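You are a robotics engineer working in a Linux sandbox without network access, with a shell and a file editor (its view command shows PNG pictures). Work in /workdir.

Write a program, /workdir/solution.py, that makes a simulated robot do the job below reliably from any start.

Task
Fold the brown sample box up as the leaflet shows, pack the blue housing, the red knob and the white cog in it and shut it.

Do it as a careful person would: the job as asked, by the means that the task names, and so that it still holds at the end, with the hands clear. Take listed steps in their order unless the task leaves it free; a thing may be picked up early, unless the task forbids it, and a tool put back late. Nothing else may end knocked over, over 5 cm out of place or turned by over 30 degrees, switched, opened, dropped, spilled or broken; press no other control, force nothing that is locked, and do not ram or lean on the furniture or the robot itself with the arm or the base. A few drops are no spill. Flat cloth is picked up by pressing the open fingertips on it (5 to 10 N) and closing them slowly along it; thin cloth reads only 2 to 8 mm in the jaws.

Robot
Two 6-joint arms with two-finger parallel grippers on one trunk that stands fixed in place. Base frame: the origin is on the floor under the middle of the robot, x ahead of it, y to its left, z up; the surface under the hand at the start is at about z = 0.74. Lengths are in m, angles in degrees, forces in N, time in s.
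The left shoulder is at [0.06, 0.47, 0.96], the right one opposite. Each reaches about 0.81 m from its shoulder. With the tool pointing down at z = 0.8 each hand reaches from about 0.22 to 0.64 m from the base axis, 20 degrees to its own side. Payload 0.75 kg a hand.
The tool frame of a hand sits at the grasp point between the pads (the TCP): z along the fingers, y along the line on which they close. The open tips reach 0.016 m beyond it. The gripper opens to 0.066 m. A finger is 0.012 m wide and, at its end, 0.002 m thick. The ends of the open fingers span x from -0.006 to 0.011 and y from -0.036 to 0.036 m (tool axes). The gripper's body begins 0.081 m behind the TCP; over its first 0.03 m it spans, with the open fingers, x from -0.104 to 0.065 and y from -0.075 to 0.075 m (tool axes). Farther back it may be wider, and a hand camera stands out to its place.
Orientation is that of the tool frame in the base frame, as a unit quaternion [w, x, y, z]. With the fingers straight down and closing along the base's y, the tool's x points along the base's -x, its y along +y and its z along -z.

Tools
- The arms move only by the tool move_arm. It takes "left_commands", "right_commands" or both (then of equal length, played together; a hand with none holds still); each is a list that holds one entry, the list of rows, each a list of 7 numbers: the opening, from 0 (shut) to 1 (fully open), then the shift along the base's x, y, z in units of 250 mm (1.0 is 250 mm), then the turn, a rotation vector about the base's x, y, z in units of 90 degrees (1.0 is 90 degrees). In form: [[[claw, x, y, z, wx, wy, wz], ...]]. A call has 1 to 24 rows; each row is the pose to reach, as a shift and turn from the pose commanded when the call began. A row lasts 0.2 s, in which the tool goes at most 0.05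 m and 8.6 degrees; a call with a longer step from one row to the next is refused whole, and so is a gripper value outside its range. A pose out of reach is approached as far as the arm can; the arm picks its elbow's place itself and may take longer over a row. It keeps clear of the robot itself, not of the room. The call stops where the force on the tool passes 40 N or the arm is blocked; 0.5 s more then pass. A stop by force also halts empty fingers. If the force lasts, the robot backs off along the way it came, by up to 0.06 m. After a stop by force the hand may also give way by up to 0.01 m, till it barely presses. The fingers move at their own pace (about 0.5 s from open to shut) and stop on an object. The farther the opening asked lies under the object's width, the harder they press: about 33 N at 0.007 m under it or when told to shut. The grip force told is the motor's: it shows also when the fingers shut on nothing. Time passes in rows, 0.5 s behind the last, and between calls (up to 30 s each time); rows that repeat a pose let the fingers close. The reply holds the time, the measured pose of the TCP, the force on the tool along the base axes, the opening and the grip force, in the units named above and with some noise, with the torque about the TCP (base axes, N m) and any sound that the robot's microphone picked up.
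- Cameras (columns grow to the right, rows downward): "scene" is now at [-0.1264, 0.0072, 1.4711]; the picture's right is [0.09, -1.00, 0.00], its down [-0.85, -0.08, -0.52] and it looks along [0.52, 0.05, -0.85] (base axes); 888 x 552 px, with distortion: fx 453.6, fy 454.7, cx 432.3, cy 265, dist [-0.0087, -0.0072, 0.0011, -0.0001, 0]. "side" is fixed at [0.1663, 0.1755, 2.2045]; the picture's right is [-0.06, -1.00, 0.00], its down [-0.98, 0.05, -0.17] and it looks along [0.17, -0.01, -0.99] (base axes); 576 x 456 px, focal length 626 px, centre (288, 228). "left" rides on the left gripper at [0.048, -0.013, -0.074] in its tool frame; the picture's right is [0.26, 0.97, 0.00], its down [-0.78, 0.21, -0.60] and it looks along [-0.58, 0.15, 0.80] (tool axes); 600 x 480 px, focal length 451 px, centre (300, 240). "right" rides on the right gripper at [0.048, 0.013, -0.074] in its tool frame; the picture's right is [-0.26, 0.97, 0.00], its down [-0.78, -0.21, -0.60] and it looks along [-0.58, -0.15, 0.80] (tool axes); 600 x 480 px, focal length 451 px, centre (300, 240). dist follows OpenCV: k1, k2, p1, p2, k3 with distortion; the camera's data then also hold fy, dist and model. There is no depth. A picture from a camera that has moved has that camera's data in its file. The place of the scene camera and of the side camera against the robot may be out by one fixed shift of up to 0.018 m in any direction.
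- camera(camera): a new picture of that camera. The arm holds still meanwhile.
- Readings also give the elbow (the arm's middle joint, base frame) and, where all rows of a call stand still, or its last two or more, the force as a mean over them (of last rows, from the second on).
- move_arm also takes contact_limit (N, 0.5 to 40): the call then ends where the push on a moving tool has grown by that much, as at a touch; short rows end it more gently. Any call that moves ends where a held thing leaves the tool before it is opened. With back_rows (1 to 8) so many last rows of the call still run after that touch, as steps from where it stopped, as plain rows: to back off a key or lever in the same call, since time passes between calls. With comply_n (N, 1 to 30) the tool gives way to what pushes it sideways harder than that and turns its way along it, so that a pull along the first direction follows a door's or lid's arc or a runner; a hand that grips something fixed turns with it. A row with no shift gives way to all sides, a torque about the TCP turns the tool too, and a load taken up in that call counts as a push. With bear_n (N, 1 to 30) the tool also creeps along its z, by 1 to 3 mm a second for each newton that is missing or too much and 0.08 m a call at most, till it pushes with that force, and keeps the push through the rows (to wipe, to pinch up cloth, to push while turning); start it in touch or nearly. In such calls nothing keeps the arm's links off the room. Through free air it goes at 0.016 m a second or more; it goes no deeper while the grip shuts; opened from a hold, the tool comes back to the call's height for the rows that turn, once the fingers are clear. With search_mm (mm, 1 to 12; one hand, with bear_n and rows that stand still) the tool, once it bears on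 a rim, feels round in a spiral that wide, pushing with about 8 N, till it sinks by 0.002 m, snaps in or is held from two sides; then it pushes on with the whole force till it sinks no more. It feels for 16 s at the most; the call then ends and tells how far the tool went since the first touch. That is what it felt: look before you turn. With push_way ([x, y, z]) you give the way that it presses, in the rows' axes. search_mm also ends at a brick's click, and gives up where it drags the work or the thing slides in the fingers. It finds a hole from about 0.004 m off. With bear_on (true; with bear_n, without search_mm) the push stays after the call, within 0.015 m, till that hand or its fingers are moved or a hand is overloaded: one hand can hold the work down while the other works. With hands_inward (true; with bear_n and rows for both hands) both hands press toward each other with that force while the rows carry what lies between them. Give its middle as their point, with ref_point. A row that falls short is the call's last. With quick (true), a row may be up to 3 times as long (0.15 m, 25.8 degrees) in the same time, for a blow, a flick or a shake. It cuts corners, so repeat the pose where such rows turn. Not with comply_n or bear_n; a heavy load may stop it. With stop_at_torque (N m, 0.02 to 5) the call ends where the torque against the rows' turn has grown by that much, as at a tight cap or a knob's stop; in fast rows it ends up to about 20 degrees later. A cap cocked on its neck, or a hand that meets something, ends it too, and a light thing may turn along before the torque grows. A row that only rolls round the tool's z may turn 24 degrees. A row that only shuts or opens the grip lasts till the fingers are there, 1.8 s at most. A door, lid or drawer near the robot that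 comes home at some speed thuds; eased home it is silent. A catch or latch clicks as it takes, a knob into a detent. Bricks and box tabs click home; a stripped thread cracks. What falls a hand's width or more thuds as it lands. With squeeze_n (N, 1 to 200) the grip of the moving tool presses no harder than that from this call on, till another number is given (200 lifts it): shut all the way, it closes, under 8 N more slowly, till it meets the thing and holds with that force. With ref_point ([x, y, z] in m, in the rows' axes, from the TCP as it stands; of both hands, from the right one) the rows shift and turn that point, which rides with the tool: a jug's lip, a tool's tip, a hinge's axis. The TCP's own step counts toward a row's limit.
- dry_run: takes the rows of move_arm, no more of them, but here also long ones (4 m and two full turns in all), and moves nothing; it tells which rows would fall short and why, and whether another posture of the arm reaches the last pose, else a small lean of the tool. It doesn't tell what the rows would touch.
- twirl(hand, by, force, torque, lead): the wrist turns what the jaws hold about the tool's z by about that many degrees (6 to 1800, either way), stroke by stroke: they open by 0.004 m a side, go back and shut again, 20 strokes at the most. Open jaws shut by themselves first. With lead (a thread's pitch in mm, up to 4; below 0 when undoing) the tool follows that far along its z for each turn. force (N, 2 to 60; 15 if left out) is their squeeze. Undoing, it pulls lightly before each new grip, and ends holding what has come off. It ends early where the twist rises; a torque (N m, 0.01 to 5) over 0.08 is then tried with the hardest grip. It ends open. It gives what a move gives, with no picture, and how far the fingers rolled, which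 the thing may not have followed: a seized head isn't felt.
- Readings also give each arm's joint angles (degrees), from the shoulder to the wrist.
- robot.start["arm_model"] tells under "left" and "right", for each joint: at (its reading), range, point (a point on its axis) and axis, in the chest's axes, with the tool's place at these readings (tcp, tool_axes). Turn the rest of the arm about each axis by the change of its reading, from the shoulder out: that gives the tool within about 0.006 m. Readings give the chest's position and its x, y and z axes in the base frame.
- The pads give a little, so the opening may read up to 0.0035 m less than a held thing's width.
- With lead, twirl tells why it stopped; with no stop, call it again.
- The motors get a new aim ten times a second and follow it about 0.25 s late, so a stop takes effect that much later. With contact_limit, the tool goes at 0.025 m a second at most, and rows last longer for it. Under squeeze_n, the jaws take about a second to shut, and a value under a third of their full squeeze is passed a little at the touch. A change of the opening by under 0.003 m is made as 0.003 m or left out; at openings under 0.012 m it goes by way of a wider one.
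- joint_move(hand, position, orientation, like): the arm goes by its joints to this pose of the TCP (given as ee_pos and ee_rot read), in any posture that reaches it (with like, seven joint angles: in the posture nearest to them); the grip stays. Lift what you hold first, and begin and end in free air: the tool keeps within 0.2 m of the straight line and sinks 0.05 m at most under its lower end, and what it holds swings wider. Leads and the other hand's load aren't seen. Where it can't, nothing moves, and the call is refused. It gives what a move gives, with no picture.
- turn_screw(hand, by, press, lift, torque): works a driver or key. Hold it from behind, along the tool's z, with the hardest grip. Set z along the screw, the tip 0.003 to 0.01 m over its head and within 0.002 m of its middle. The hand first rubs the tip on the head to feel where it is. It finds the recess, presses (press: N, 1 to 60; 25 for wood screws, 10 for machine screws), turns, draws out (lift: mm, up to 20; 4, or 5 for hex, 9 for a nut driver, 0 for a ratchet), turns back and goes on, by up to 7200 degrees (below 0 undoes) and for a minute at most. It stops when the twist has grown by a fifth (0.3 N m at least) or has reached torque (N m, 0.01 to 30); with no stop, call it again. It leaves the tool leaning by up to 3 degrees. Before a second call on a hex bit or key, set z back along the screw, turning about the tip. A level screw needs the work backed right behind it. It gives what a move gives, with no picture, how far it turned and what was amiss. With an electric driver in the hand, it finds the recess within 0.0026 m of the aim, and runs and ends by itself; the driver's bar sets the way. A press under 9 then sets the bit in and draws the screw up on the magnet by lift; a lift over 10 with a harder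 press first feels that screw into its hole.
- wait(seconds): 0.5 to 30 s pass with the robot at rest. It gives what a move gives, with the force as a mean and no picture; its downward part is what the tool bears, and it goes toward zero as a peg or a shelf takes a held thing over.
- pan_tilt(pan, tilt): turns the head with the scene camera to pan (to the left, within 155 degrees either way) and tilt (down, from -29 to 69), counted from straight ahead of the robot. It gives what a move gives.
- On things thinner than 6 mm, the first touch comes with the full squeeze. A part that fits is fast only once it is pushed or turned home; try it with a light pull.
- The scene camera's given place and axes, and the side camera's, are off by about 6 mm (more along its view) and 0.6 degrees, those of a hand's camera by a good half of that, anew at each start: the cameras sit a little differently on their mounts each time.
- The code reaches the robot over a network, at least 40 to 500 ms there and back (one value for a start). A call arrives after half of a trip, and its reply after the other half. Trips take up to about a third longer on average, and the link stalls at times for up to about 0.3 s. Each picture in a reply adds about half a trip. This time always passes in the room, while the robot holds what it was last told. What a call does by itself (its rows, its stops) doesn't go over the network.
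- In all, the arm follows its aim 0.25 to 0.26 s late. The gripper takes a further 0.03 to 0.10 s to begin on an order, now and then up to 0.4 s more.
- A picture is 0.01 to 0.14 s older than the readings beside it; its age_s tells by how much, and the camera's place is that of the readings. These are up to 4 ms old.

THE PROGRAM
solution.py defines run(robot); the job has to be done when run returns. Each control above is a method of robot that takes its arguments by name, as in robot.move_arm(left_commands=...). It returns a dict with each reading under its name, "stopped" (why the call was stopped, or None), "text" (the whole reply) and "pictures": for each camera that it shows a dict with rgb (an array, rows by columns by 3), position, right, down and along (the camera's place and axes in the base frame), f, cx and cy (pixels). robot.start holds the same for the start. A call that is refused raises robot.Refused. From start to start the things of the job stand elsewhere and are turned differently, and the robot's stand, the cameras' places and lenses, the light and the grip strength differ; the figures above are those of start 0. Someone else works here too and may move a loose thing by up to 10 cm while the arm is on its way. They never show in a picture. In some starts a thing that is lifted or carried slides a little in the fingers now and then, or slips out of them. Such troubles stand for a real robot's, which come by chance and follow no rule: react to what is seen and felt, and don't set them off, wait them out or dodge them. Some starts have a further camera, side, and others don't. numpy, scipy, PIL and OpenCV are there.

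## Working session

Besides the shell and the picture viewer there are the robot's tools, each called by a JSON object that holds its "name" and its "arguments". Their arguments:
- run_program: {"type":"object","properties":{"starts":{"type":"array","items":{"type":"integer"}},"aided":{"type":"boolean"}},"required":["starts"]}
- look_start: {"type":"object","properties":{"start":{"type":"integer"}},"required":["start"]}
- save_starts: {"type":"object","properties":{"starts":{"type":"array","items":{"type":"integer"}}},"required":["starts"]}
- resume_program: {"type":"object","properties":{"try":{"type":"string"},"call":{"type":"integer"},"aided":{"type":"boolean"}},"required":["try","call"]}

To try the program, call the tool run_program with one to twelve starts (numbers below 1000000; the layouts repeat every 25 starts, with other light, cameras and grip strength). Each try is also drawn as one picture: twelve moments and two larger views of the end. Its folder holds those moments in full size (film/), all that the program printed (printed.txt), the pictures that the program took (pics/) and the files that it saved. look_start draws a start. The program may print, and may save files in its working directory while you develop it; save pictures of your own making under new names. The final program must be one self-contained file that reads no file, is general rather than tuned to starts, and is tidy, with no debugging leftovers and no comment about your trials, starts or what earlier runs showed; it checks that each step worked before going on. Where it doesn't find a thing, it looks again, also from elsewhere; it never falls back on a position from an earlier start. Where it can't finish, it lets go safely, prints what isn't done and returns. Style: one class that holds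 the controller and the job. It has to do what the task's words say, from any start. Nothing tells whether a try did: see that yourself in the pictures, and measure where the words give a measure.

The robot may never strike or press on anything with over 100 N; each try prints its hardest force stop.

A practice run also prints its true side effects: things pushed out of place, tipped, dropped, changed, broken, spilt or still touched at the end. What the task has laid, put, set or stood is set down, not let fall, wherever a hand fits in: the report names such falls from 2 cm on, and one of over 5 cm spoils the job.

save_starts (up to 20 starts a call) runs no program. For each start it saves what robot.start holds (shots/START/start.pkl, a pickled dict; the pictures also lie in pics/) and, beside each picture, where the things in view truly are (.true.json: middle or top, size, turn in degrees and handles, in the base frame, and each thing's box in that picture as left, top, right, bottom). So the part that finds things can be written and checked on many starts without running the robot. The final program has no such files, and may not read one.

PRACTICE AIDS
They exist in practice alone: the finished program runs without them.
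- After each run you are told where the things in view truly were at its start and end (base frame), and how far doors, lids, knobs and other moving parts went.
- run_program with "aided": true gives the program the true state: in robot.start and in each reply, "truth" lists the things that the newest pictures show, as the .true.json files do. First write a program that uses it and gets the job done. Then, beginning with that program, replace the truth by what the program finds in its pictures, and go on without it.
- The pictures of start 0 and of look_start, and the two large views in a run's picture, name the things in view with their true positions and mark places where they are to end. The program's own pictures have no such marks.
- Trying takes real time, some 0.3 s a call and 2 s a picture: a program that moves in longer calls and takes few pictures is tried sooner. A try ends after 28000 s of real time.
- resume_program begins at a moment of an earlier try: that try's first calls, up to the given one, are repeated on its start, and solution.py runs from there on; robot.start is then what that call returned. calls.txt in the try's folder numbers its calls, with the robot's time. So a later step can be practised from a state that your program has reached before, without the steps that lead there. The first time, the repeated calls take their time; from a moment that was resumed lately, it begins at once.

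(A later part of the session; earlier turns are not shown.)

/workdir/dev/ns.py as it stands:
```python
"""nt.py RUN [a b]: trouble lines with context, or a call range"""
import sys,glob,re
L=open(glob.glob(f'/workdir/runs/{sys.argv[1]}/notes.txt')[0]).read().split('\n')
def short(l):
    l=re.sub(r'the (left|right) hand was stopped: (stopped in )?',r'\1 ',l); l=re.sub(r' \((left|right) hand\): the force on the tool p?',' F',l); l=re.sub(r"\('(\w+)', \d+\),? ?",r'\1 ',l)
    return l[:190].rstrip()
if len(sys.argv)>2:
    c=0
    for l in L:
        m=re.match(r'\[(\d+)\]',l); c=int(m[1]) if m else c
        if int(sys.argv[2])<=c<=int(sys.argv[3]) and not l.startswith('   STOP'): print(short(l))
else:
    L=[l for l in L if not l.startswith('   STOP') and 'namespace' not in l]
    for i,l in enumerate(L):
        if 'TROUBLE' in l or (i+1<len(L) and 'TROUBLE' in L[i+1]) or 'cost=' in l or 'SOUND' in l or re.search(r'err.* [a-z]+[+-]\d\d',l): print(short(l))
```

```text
truly, parts that move: brown sample box left lid wing turns from 90 (shut) to 0 (open) degrees: 0 at the start, 0 to 172 on the way, 101.3 at the end; brown sample box lid turns from 90 (shut) to 0 (open) degrees: -0 at the start, -0.5 to 94.1 on the way, 94.1 at the end; brown sample box left back ear turns from 90 (shut) to 0 (open) degrees: 0 at the start, -74.1 to 150 on the way, 89.5 at the end; brown sample box lid flap turns from 90 (shut) to 0 (open) degrees: 0 at the start, 0 to 113.3 on the way, 85.7 at the end; brown sample box back wall turns from 90 (shut) to 0 (open) degrees: -0 at the start, -0.8 to 90.5 on the way, 87.8 at the end; brown sample box right side turns from 90 (shut) to 0 (open) degrees: -0 at the start, -0 to 158.5 on the way, 89.9 at the end; brown sample box right lid wing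 turns from 90 (shut) to 0 (open) degrees: 0 at the start, 0 to 153.7 on the way, 90.9 at the end; brown sample box right front ear turns from 90 (shut) to 0 (open) degrees: -0 at the start, -70.6 to 146.3 on the way, 89.6 at the end

start 78: the program ran to its end; ended at 1652 s after 866 calls; force stops 0; side effects: none; picture: runs/079_start78/film.png
truly, at the start (base frame, m): brown sample box middle [0.305, -0.075, 0.741], turned -33.0 degrees; blue housing middle [0.459, 0.439, 0.75], turned -24.0 degrees; brown sample box inside top [0.306, -0.073, 0.743], turned -33.0 degrees; red knob middle [0.349, -0.315, 0.75], turned 30.0 degrees; white cog middle [0.429, -0.303, 0.75], turned 20.0 degrees; brown sample box left lid wing middle [0.33, 0.164, 0.741], turned to 0.0 degrees (shut 90.0, open 0.0); brown sample box left back ear middle [0.264, 0.079, 0.741], turned to 0.0 degrees (shut 90.0, open 0.0); brown sample box right front ear middle [0.347, -0.229, 0.741], turned to -0.0 degrees (shut 90.0, open 0.0); brown sample box lid middle [0.419, 0.103, 0.741], turned to 0.0 degrees (shut 90.0, open 0.0); brown sample box back wall middle [0.364, 0.016, 0.741], turned to -0.0 degrees (shut 90.0, open 0.0); brown sample box right side middle [0.405, -0.138, 0.741], turned to 0.0 degrees (shut 90.0, open 0.0); brown sample box lid flap middle [0.472, 0.186, 0.741], turned to 0.0 degrees (shut 90.0, open 0.0); brown sample box left side middle [0.206, -0.011, 0.741], turned to 0.0 degrees (shut 90.0, open 0.0); brown sample box right lid wing middle [0.511, 0.048, 0.741], turned to 0.0 degrees (shut 90.0, open 0.0); brown sample box right back ear middle [0.463, -0.048, 0.741], turned to 0.0 degrees (shut 90.0, open 0.0); brown sample box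 front wall middle [0.247, -0.166, 0.741], turned to -0.0 degrees (shut 90.0, open 0.0)
truly, at the end (base frame, m): brown sample box middle [0.382, -0.038, 0.741], turned -1.0 degrees; blue housing middle [0.384, -0.007, 0.753], turned -56.0 degrees; brown sample box inside top [0.382, -0.036, 0.743], turned -1.0 degrees; red knob middle [0.424, -0.067, 0.753], turned 50.0 degrees; white cog middle [0.339, -0.064, 0.753], turned 50.0 degrees; trimmed frame middle [0.417, -0.726, 0.815], turned 179.0 degrees; spacer tube middle [0.225, -0.757, 0.828], turned -90.0 degrees; brown sample box wall top middle [0.381, -0.116, 0.795], turned to 79.4 degrees (shut 90.0, open 0.0); trimmed frame middle [0.401, -0.794, 0.815], turned -1.0 degrees; brown sample box front wall middle [0.381, -0.119, 0.768], turned to 89.6 degrees (shut 90.0, open 0.0); brown sample box inner wall middle [0.381, -0.112, 0.77], turned to 99.7 degrees (shut 90.0, open 0.0); brown sample box lid flap middle [0.381, -0.109, 0.769], turned to 88.3 degrees (shut 90.0, open 0.0); spacer tube middle [0.225, -0.817, 0.828], turned -90.0 degrees; brown sample box right front ear middle [0.443, -0.117, 0.768], turned to 89.6 degrees (shut 90.0, open 0.0); peg board middle [0.225, -0.787, 0.76], turned -90.0 degrees
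truly, parts that move: brown sample box left lid wing turns from 90 (shut) to 0 (open) degrees: 0 at the start, 0 to 155.9 on the way, 92.1 at the end; brown sample box left back ear turns from 90 (shut) to 0 (open) degrees: 0 at the start, -72.8 to 148.2 on the way, 89.6 at the end; brown sample box right front ear turns from 90 (shut) to 0 (open) degrees: -0 at the start, -68.8 to 149.3 on the way, 89.6 at the end; brown sample box lid turns from 90 (shut) to 0 (open) degrees: 0 at the start, -0.5 to 91.9 on the way, 91.9 at the end; brown sample box back wall turns from 90 (shut) to 0 (open) degrees: -0 at the start, -0.5 to 90.5 on the way, 89.5 at the end; brown sample box right side turns from 90 (shut) to 0 (open) degrees: 0 at the start, 0 to 158.8 on the way, 90.8 at the end; brown sample box lid flap turns from 90 (shut) to 0 (open) degrees: 0 at the start, 0 to 116.1 on the way, 88.3 at the end; brown sample box left side turns from 90 (shut) to 0 (open) degrees: 0 at the start, 0 to 159.2 on the way, 89.4 at the end

start 81: the program ran to its end; ended at 1773 s after 888 calls; force stops 0; side effects: none; picture: runs/079_start81/film.png
truly, at the start (base frame, m): brown sample box middle [0.424, 0.186, 0.741], turned 116.0 degrees; blue housing middle [0.354, 0.486, 0.75], turned 93.0 degrees; brown sample box inside top [0.422, 0.185, 0.743], turned 116.0 degrees; red knob middle [0.554, -0.073, 0.75], turned -71.0 degrees; white cog middle [0.277, -0.308, 0.75], turned -139.0 degrees; brown sample box left back ear middle [0.378, 0.033, 0.741], turned to 0.0 degrees (shut 90.0, open 0.0); brown sample box left lid wing middle [0.277, -0.004, 0.741], turned to 0.0 degrees (shut 90.0, open 0.0); brown sample box left side middle [0.475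, 0.08, 0.741], turned to -0.0 degrees (shut 90.0, open 0.0); brown sample box back wall middle [0.326, 0.139, 0.741], turned to -0.0 degrees (shut 90.0, open 0.0); brown sample box lid middle [0.234, 0.094, 0.741], turned to -0.0 degrees (shut 90.0, open 0.0); brown sample box right side middle [0.372, 0.292, 0.741], turned to 0.0 degrees (shut 90.0, open 0.0); brown sample box right front ear middle [0.469, 0.339, 0.741], turned to -0.0 degrees (shut 90.0, open 0.0); brown sample box lid flap middle [0.145, 0.051, 0.741], turned to -0.0 degrees (shut 90.0, open 0.0); brown sample box right back ear middle [0.276, 0.245, 0.741], turned to 0.0 degrees (shut 90.0, open 0.0); brown sample box front wall middle [0.521, 0.233, 0.741], turned to -0.0 degrees (shut 90.0, open 0.0); brown sample box left front ear middle [0.572, 0.127, 0.741], turned to -0.0 degrees (shut 90.0, open 0.0)
truly, at the end (base frame, m): brown sample box middle [0.38, 0.043, 0.741], turned -180.0 degrees; blue housing middle [0.377, 0.017, 0.753], turned -55.0 degrees; brown sample box inside top [0.38, 0.041, 0.743], turned -180.0 degrees; red knob middle [0.34, 0.073, 0.753], turned -83.0 degrees; white cog middle [0.422, 0.071, 0.753], turned 150.0 degrees; spacer tube middle [0.275, -0.707, 0.828], turned -90.0 degrees; trimmed frame middle [0.467, -0.676, 0.815], turned 179.0 degrees; spacer tube middle [0.275, -0.767, 0.828], turned -90.0 degrees; trimmed frame middle [0.451, -0.744, 0.815], turned -1.0 degrees; peg board middle [0.275, -0.737, 0.76], turned -90.0 degrees; brown sample box wall top middle [0.38, 0.121, 0.795], turned to 80.6 degrees (shut 90.0, open 0.0); brown sample box right front ear middle [0.317, 0.121, 0.768], turned to 89.6 degrees (shut 90.0, open 0.0); brown sample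 box front wall middle [0.38, 0.124, 0.768], turned to 89.5 degrees (shut 90.0, open 0.0); brown sample box inner wall middle [0.38, 0.117, 0.77], turned to 98.5 degrees (shut 90.0, open 0.0); brown sample box lid flap middle [0.38, 0.113, 0.771], turned to 87.0 degrees (shut 90.0, open 0.0); brown sample box left front ear middle [0.442, 0.122, 0.768], turned to 89.6 degrees (shut 90.0, open 0.0)
truly, parts that move: brown sample box left back ear turns from 90 (shut) to 0 (open) degrees: 0 at the start, -58.6 to 150.6 on the way, 89.5 at the end; brown sample box left lid wing turns from 90 (shut) to 0 (open) degrees: 0 at the start, 0 to 172 on the way, 99.1 at the end; brown sample box left side turns from 90 (shut) to 0 (open) degrees: -0 at the start, -0 to 154.8 on the way, 90 at the end; brown sample box back wall turns from 90 (shut) to 0 (open) degrees: -0 at the start, -1.3 to 90.5 on the way, 87.7 at the end; brown sample box lid turns from 90 (shut) to 0 (open) degrees: -0 at the start, -0.7 to 92.8 on the way, 92.8 at the end; brown sample box right side turns from 90 (shut) to 0 (open) degrees: 0 at the start, 0 to 158.8 on the way, 89.8 at the end; brown sample box right front ear turns from 90 (shut) to 0 (open) degrees: -0 at the start, -71.6 to 146.2 on the way, 89.6 at the end; brown sample box lid flap turns from 90 (shut) to 0 (open) degrees: -0 at the start, -0 to 116 on the way, 87 at the end

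start 84: the program ran to its end; ended at 1597 s after 847 calls; force stops 0; side effects: none; picture: runs/079_start84/film.png
truly, at the start (base frame, m): brown sample box middle [0.373, 0.096, 0.741], turned -142.0 degrees; blue housing middle [0.401, 0.381, 0.75], turned 63.0 degrees; brown sample box inside top [0.375, 0.095, 0.743], turned -142.0 degrees; red knob middle [0.489, -0.357, 0.75], turned 177.0 degrees; white cog middle [0.522, -0.27, 0.75], turned -78.0 degrees; brown sample box right back ear middle [0.346, -0.061, 0.741], turned to 0.0 degrees (shut 90.0, open 0.0); brown sample box front wall middle [0.307, 0.182, 0.741], turned to -0.0 degrees (shut 90.0, open 0.0); brown sample box left front ear middle [0.401, 0.254, 0.741], turned to -0.0 degrees (shut 90.0, open 0.0); brown sample box wall top middle [0.289, 0.206, 0.741], turned to -0.0 degrees (shut 90.0, open 0.0); brown sample box right lid wing middle [0.419, -0.139, 0.741], turned to 0.0 degrees (shut 90.0, open 0.0); brown sample box inner wall middle [0.271, 0.229, 0.741], turned to -0.0 degrees (shut 90.0, open 0.0); brown sample box left side middle [0.467, 0.168, 0.741], turned to 0.0 degrees (shut 90.0, open 0.0); brown sample box right side middle [0.28, 0.024, 0.741], turned to 0.0 degrees (shut 90.0, open 0.0); brown sample box back wall middle [0.44, 0.011, 0.741], turned to -0.0 degrees (shut 90.0, open 0.0); brown sample box lid middle [0.502, -0.071, 0.741], turned to 0.0 degrees (shut 90.0, open 0.0); brown sample box right front ear middle [0.214, 0.11, 0.741], turned to -0.0 degrees (shut 90.0, open 0.0)
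truly, at the end (base frame, m): brown sample box middle [0.378, 0.039, 0.741], turned -180.0 degrees; blue housing middle [0.38, 0.007, 0.753], turned -57.0 degrees; brown sample box inside top [0.378, 0.038, 0.743], turned -180.0 degrees; red knob middle [0.335, 0.067, 0.753], turned 168.0 degrees; white cog middle [0.423, 0.071, 0.753], turned -108.0 degrees; spacer tube middle [0.275, -0.707, 0.828], turned -90.0 degrees; trimmed frame middle [0.467, -0.676, 0.815], turned 179.0 degrees; spacer tube middle [0.275, -0.767, 0.828], turned -90.0 degrees; trimmed frame middle [0.451, -0.744, 0.815], turned -1.0 degrees; peg board middle [0.275, -0.737, 0.76], turned -90.0 degrees; brown sample box wall top middle [0.378, 0.118, 0.795], turned to 79.1 degrees (shut 90.0, open 0.0); brown sample box right front ear middle [0.316, 0.118, 0.768], turned to 89.6 degrees (shut 90.0, open 0.0); brown sample box front wall middle [0.378, 0.121, 0.768], turned to 89.6 degrees (shut 90.0, open 0.0); brown sample box inner wall middle [0.378, 0.114, 0.77], turned to 100.0 degrees (shut 90.0, open 0.0); brown sample box lid flap middle [0.378, 0.11, 0.768], turned to 85.8 degrees (shut 90.0, open 0.0); brown sample box left front ear middle [0.44, 0.118, 0.768], turned to 89.6 degrees (shut 90.0, open 0.0)
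truly, parts that move: brown sample box right back ear turns from 90 (shut) to 0 (open) degrees: 0 at the start, -73.4 to 150.8 on the way, 89.7 at the end; brown sample box front wall turns from 90 (shut) to 0 (open) degrees: -0 at the start, -0.6 to 90.5 on the way, 89.6 at the end; brown sample box left front ear turns from 90 (shut) to 0 (open) degrees: -0 at the start, -73.1 to 147.7 on the way, 89.6 at the end; brown sample box wall top turns from 90 (shut) to 0 (open) degrees: -0 at the start, -0 to 97.7 on the way, 79.1 at the end; brown sample box right lid wing turns from 90 (shut) to 0 (open) degrees: 0 at the start, 0 to 159.1 on the way, 94.1 at the end; brown sample box inner wall turns from 90 (shut) to 0 (open) degrees: -0 at the start, -0 to 117.4 on the way, 100 at the end; brown sample box left side turns from 90 (shut) to 0 (open) degrees: 0 at the start, 0 to 159.3 on the way, 90.2 at the end; brown sample box right side turns from 90 (shut) to 0 (open) degrees: 0 at the start, 0 to 159.4 on the way, 89.6 at the end

start 86: the program ran to its end; ended at 1959 s after 856 calls; force stops 0; side effects: none; picture: runs/079_start86/film.png
truly, at the start (base frame, m): brown sample box middle [0.296, -0.03, 0.741], turned 18.0 degrees; blue housing middle [0.375, 0.385, 0.75], turned -102.0 degrees; brown sample box inside top [0.295, -0.029, 0.743], turned 18.0 degrees; red knob middle [0.572, -0.184, 0.75], turned -133.0 degrees; white cog middle [0.318, -0.401, 0.75], turned -139.0 degrees; brown sample box right back ear middle [0.376, 0.108, 0.741], turned to 0.0 degrees (shut 90.0, open 0.0); brown sample box back wall middle [0.263, 0.073, 0.741], turned to -0.0 degrees (shut 90.0, open 0.0); brown sample box right lid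 wing middle [0.333, 0.207, 0.741], turned to 0.0 degrees (shut 90.0, open 0.0); brown sample box right side middle [0.408, 0.006, 0.741], turned to -0.0 degrees (shut 90.0, open 0.0); brown sample box lid middle [0.232, 0.171, 0.741], turned to -0.0 degrees (shut 90.0, open 0.0); brown sample box wall top middle [0.338, -0.162, 0.741], turned to -0.0 degrees (shut 90.0, open 0.0); brown sample box front wall middle [0.329, -0.133, 0.741], turned to -0.0 degrees (shut 90.0, open 0.0); brown sample box inner wall middle [0.347, -0.19, 0.741], turned to -0.0 degrees (shut 90.0, open 0.0); brown sample box left front ear middle [0.216, -0.168, 0.741], turned to -0.0 degrees (shut 90.0, open 0.0); brown sample box right front ear middle [0.441, -0.097, 0.741], turned to -0.0 degrees (shut 90.0, open 0.0); brown sample box left side middle [0.183, -0.066, 0.741], turned to 0.0 degrees (shut 90.0, open 0.0)
truly, at the end (base frame, m): brown sample box middle [0.381, -0.044, 0.741], turned -1.0 degrees; blue housing middle [0.379, -0.004, 0.753], turned -57.0 degrees; brown sample box inside top [0.381, -0.042, 0.743], turned -1.0 degrees; red knob middle [0.42, -0.074, 0.753], turned -94.0 degrees; white cog middle [0.338, -0.074, 0.753], turned -102.0 degrees; trimmed frame middle [0.417, -0.726, 0.815], turned 179.0 degrees; spacer tube middle [0.225, -0.757, 0.828], turned -90.0 degrees; trimmed frame middle [0.401, -0.794, 0.815], turned -1.0 degrees; brown sample box wall top middle [0.38, -0.123, 0.795], turned to 80.6 degrees (shut 90.0, open 0.0); brown sample box left front ear middle [0.317, -0.121, 0.768], turned to 89.6 degrees (shut 90.0, open 0.0); brown sample box front wall middle [0.379, -0.126, 0.768], turned to 89.5 degrees (shut 90.0, open 0.0); spacer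 tube middle [0.225, -0.817, 0.828], turned -90.0 degrees; brown sample box inner wall middle [0.38, -0.119, 0.77], turned to 98.6 degrees (shut 90.0, open 0.0); brown sample box lid flap middle [0.38, -0.114, 0.77], turned to 86.7 degrees (shut 90.0, open 0.0); brown sample box right front ear middle [0.442, -0.124, 0.768], turned to 89.6 degrees (shut 90.0, open 0.0); peg board middle [0.225, -0.787, 0.76], turned -90.0 degrees
truly, parts that move: brown sample box right back ear turns from 90 (shut) to 0 (open) degrees: 0 at the start, -46.7 to 150.8 on the way, 89.5 at the end; brown sample box back wall turns from 90 (shut) to 0 (open) degrees: -0 at the start, -1.1 to 90.5 on the way, 87.7 at the end; brown sample box right lid wing turns from 90 (shut) to 0 (open) degrees: 0 at the start, 0 to 164.6 on the way, 98.2 at the end; brown sample box right side turns from 90 (shut) to 0 (open) degrees: -0 at the start, -0 to 151.4 on the way, 89.9 at the end; brown sample box lid turns from 90 (shut) to 0 (open) degrees: -0 at the start, -0.5 to 93.1 on the way, 93.1 at the end; brown sample box wall top turns from 90 (shut) to 0 (open) degrees: -0 at the start, -0 to 97.9 on the way, 80.6 at the end; brown sample box front wall turns from 90 (shut) to 0 (open) degrees: -0 at the start, -0 to 90.5 on the way, 89.5 at the end; brown sample box inner wall turns from 90 (shut) to 0 (open) degrees: -0 at the start, -1.2 to 116.9 on the way, 98.6 at the end
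```

```bash
cd /workdir && cat > dev/sum.sh <<'E'
for r in runs/$1_*; do echo "${r:5} $(grep PRINT $r/notes.txt | cut -c7-50) $(grep -h ' peak ' $r/notes.txt | grep -oE '[lr][ws]=1[2-9][0-9]' | tr '\n' ' ') prises $(grep -c ' prised ' $r/notes.txt) rolls $(grep -c ' roll ' $r/notes.txt) tucks $(grep -c ' eased ' $r/notes.txt)"; grep -E 'TROUBLE|SHORT|thud' $r/notes.txt | cut -c1-130 | head -6; done
E
bash dev/sum.sh 079
```

```text
079_start52 Not done: lock the front wall, fold the left ls=160 rs=160  prises 5 rolls 2 tucks 0
079_start56 The box is folded, packed and shut. ls=152 rs=159 lw=172 rw=153  prises 6 rolls 2 tucks 1
079_start61 The box is folded, packed and shut. rs=148 ls=153 lw=152 rw=170  prises 8 rolls 1 tucks 1
079_start62 The box is folded, packed and shut. ls=158 rs=153 lw=149 rw=162  prises 6 rolls 1 tucks 1
079_start75 The box is folded, packed and shut. rs=156 ls=158 lw=152 rw=162  prises 7 rolls 1 tucks 1
079_start77 The box is folded, packed and shut. rs=153 ls=151 lw=172 rw=152  prises 6 rolls 1 tucks 1
079_start78 The box is folded, packed and shut. rs=148 ls=158 lw=154 rw=172  prises 6 rolls 2 tucks 1
079_start81 The box is folded, packed and shut. ls=149 rs=158 lw=172 rw=160  prises 6 rolls 1 tucks 1
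079_start84 The box is folded, packed and shut. ls=159 rs=159 lw=172 rw=157  prises 6 rolls 1 tucks 1
[224] TROUBLE the knob was not caught <make_room transfer> r:e-2,-1,-1 F8,2,-6 w0 @408,44,-180 
079_start86 The box is folded, packed and shut. rs=147 ls=158 lw=154 rw=164  prises 6 rolls 1 tucks 1
```

```bash
cd /workdir && ls && python3 dev/ns.py 079_start52 300 700 | cut -c1-220 | head -220
```

```text
build.py
dev
last.sh
pics
runs
shots
solution.py
src
src_v10
src_v2_pinch
src_v3_shut
src_v4
src_v5
src_v6
src_v7
src_v8
src_v9
start0
v
[300] survey lfe=88 @363,4,-179 err 6,1,0.1 lfe+9 w0.01
== 4 [300] fold the left front ear
[310] floor -1.4 at 0/6 right r:e1,-1,-1 F-3,-4,12 w0 @363,4,-179
[311] held r:e1,-1,-0 F-2,-4,20 w0 @363,4,-179
[320] clamped l:e0,-0,-1 F-4,3,2 w2 r:e2,-3,-0 F2,3,11 w0 rfe=13 @365,2,-180
[322] peak l:e2,-3,0 F-4,6,1 w2 r:e-2,0,0 F1,3,9 w0 rs=87 rfe=145 @362,7,179
[330] survey rs=89 rfe=82 @362,7,179 err 7,1,0.0 lfe+10 w0.01
== 5 [330] fold the right front ear
[340] floor 0.7 at 0/6 left l:e-0,-1,1 F-6,7,11 w0 @362,7,179
[341] held l:e-0,0,-0 F-4,3,18 w0 @362,7,179
[351] clamped l:e-0,0,0 F3,-4,10 w0 r:e-1,-1,1 F12,12,-0 w2 ls=89 lbe=15 @362,7,179
[353] peak l:e-0,1,-0 F4,-5,10 w0 r:e-3,0,1 F-14,-18,6 w2 lbe=150 @362,7,179
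[361] survey ls=92 lbe=87 @362,7,179 err 7,0,0.1 lfe+8 w0.01
== 6 [361] fold the left back ear
[371] floor 1.2 at 0/6 left l:e1,-0,1 F-9,9,15 w0 @362,7,179
[372] held l:e2,-1,0 F-2,4,22 w0 @362,7,179
[382] clamped l:e2,-0,0 F5,-3,14 w0 r:e-0,1,1 F-3,-5,2 w2 rbe=14 @362,7,179
[384] peak l:e1,-2,1 F4,-3,11 w0 r:e2,3,0 F-2,-5,-1 w2 rbe=152 @363,5,180
[392] survey rs=91 rbe=86 @363,5,180 err 7,1,-0.2 lfe+9 w0.01
== 7 [392] fold the right back ear
[402] floor -2.0 at 0/6 right r:e-0,-1,-2 F-5,-8,10 w0 @363,5,180
[403] held r:e0,-1,-0 F-5,-8,27 w0 @363,5,180
[414] floor -1.2 at 0/6 left l:e1,-1,-1 F0,1,7 w66 r:e-0,-1,0 F-0,1,16 w0 @363,5,180
[416] at edge l:e2,9,-0 F-12,18,17 w66 r:e0,-1,0 F3,0,16 w0 @363,5,180
[417] pressed l:e-1,-1,0 F-5,16,8 w66 r:e-0,-1,0 F3,-2,18 w0 @363,5,180
[418] prised l:e-2,-12,9 F-0,8,-3 w66 r:e-0,-1,0 F3,-0,16 w0 fw=5 wt=35 iw=16 @363,5,180
[424] survey fw=-0 wt=12 iw=1 @363,5,180 err 6,1,0.0 wt-9 iw+7 lfe+10 w0.01
[434] floor -1.9 at 0/6 right r:e-1,-1,-2 F2,3,7 w0 @363,5,180
[435] held r:e-1,-1,-0 F-2,-0,25 w0 @363,5,180
[446] floor -0.0 at 0/6 left l:e-1,-1,-0 F-6,2,9 w65 r:e-0,-1,-0 F-4,-6,17 w0 @363,5,180
[448] peak l:e0,1,0 F-8,8,4 w66 r:e-0,-1,-0 F-4,-4,17 w0 fw=87 wt=23 iw=7 lfe=90 rs=88 rfe=89 @363,5,180
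[455] survey fw=48 wt=14 iw=3 rfe=86 @363,5,180 err 6,2,-0.0 lfe+9 w0.01
[465] floor -1.1 at 0/6 right r:e-1,-0,-1 F-5,-5,11 w0 @363,5,180
[466] held r:e-1,0,-0 F0,-3,22 w0 @363,5,180
[472] roll l:e6,-0,5 F-7,11,5 w35 r:e-1,0,-0 F3,3,12 w0 fw=90 wt=97 iw=44 rs=90 rfe=90 @363,5,180
[473] pinch l:e6,2,11 F6,-3,5 w20 r:e-0,-0,-0 F3,3,13 w0 iw=61 @363,5,180
[474] pinch l:e6,0,14 F6,-3,8 w18 r:e-0,-0,-0 F2,2,11 w0 @363,5,180
[475] pinch l:e6,-1,15 F4,-2,9 w17 r:e-0,-0,-0 F3,2,13 w0 @363,5,180
[476] pinch l:e7,-3,15 F-11,15,21 w18 r:e-0,-0,-0 F3,3,12 w0 @363,5,180
[477] pinch l:e7,-4,16 F-9,13,20 w19 r:e-0,-0,-0 F3,2,12 w0 @363,5,180
[478] pinch l:e7,-5,15 F-8,11,14 w21 r:e-0,-0,-0 F3,2,13 w0 @363,5,180
[484] survey fw=52 wt=56 iw=35 rfe=87 @363,5,180 err 6,2,-0.0 wt-16 iw+28 lfe+9 w0.01
[494] floor -1.0 at 0/6 right r:e-1,0,-1 F-3,-4,8 w0 @363,5,180
[495] held r:e-1,0,-0 F-7,-6,20 w0 @363,5,180
[505] roll l:e6,-1,2 F-6,9,4 w48 r:e-1,-1,-0 F3,2,11 w0 fw=82 wt=23 iw=91 rs=92 rfe=115 @364,4,180
[506] pinch l:e6,2,6 F10,-11,0 w47 r:e-1,-1,-0 F3,1,9 w0 fw=74 wt=28 rfe=89 @364,4,180
[507] pinch l:e6,1,9 F8,-8,0 w48 r:e-0,-1,-0 F3,2,10 w0 fw=70 iw=89 @364,4,180
[508] pinch l:e6,1,10 F7,-6,3 w48 r:e-0,-1,-0 F3,1,8 w0 fw=65 @364,4,180
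[509] pinch l:e6,4,8 F-11,15,11 w46 r:e-0,-1,-0 F3,3,8 w0 wt=25 iw=95 lfe=91 @364,4,180
[510] pinch l:e6,3,8 F-11,16,11 w46 r:e-0,-1,-0 F3,2,10 w0 @364,4,180
[511] pinch l:e6,1,7 F-10,14,9 w46 r:e-0,-1,-0 F2,3,10 w0 fw=69 wt=28 iw=93 @364,4,180
[520] survey fw=28 wt=41 iw=54 bw=5 lfe=88 rfe=86 @361,38,177 err 6,2,1.9 fw+11 wt-19 iw-17 bw-5 lfe+10 lbe+5 w0.02
[527] clamped l:e0,1,0 F7,-13,0 w2 rs=90 @359,39,178
[532] survey @360,1,180 err 4,1,1.8 fw+6 wt-16 iw-14 bw-5 lfe+9 w0.02
[542] floor -1.4 at 0/6 right r:e-1,0,-1 F-2,-2,7 w0 @360,0,180
[543] held r:e-1,-0,-0 F-4,-5,20 w0 @360,0,180
[553] peak l:e0,-5,3 F9,-7,-6 w66 r:e-1,-0,-0 F3,3,13 w0 fw=23 iw=52 @359,0,180
[560] survey fw=19 wt=43 @359,0,180 err 6,1,1.5 fw+5 iw-10 bw-5 lfe+8 w0.02
[569] floor 5.1 at 0/0 right r:e3,2,5 F-2,-1,5 w0 @359,0,180
[570] held r:e-1,-6,-7 F3,1,14 w0 @359,0,180
[581] peak l:e-2,-3,-0 F8,-6,-6 w66 r:e-1,-6,-7 F2,2,7 w0 fw=30 wt=52 iw=54 @359,0,180
[588] survey @359,0,180 err 6,1,1.4 wt-26 iw-14 bw-5 lfe+8 w0.02
[598] floor -1.7 at 0/6 right r:e1,0,-2 F-0,1,5 w0 @359,0,180
[599] held r:e1,0,-0 F-6,-7,21 w0 @359,0,180
[610] peak l:e-2,-7,2 F9,-7,-7 w66 r:e1,0,-0 F6,6,13 w0 @359,0,180
[617] survey @359,0,180 err 6,-0,1.5 wt-25 iw-13 bw-5 lfe+7 lbe+5 rbe+5 w0.02
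[626] floor -1.8 at 0/6 right r:e1,-1,-2 F-5,-6,9 w0 @359,0,180
[627] held r:e1,-1,-0 F-2,-4,22 w0 @359,0,180
[638] peak l:e-3,-2,1 F10,-5,-6 w66 r:e1,-1,-0 F2,1,12 w0 @359,0,180
[645] survey @359,0,180 err 6,-4,1.5 fw-6 wt-17 iw-13 bw-5 lbe+7 rfe-6 rbe+8 w0.03
[655] floor -1.6 at 0/6 right r:e2,0,-2 F-5,-4,6 w0 @359,0,180
[656] held r:e2,0,-0 F2,0,22 w0 @359,0,180
[667] peak l:e-4,-8,1 F10,-6,-5 w66 r:e2,0,-0 F2,3,12 w0 fw=17 wt=50 @359,0,180
[674] survey fw=18 wt=45 iw=48 @359,0,180 err 6,-5,1.4 wt-8 iw-6 bw-5 lbe+8 rfe-7 rbe+9 w0.02
PRINT Not done: lock the front wall, fold the left lid wing, fold the right lid wing, fold the lid flap, raise the back wall, pack the housing, pack the knob, pack the cog, shut the lid.
```

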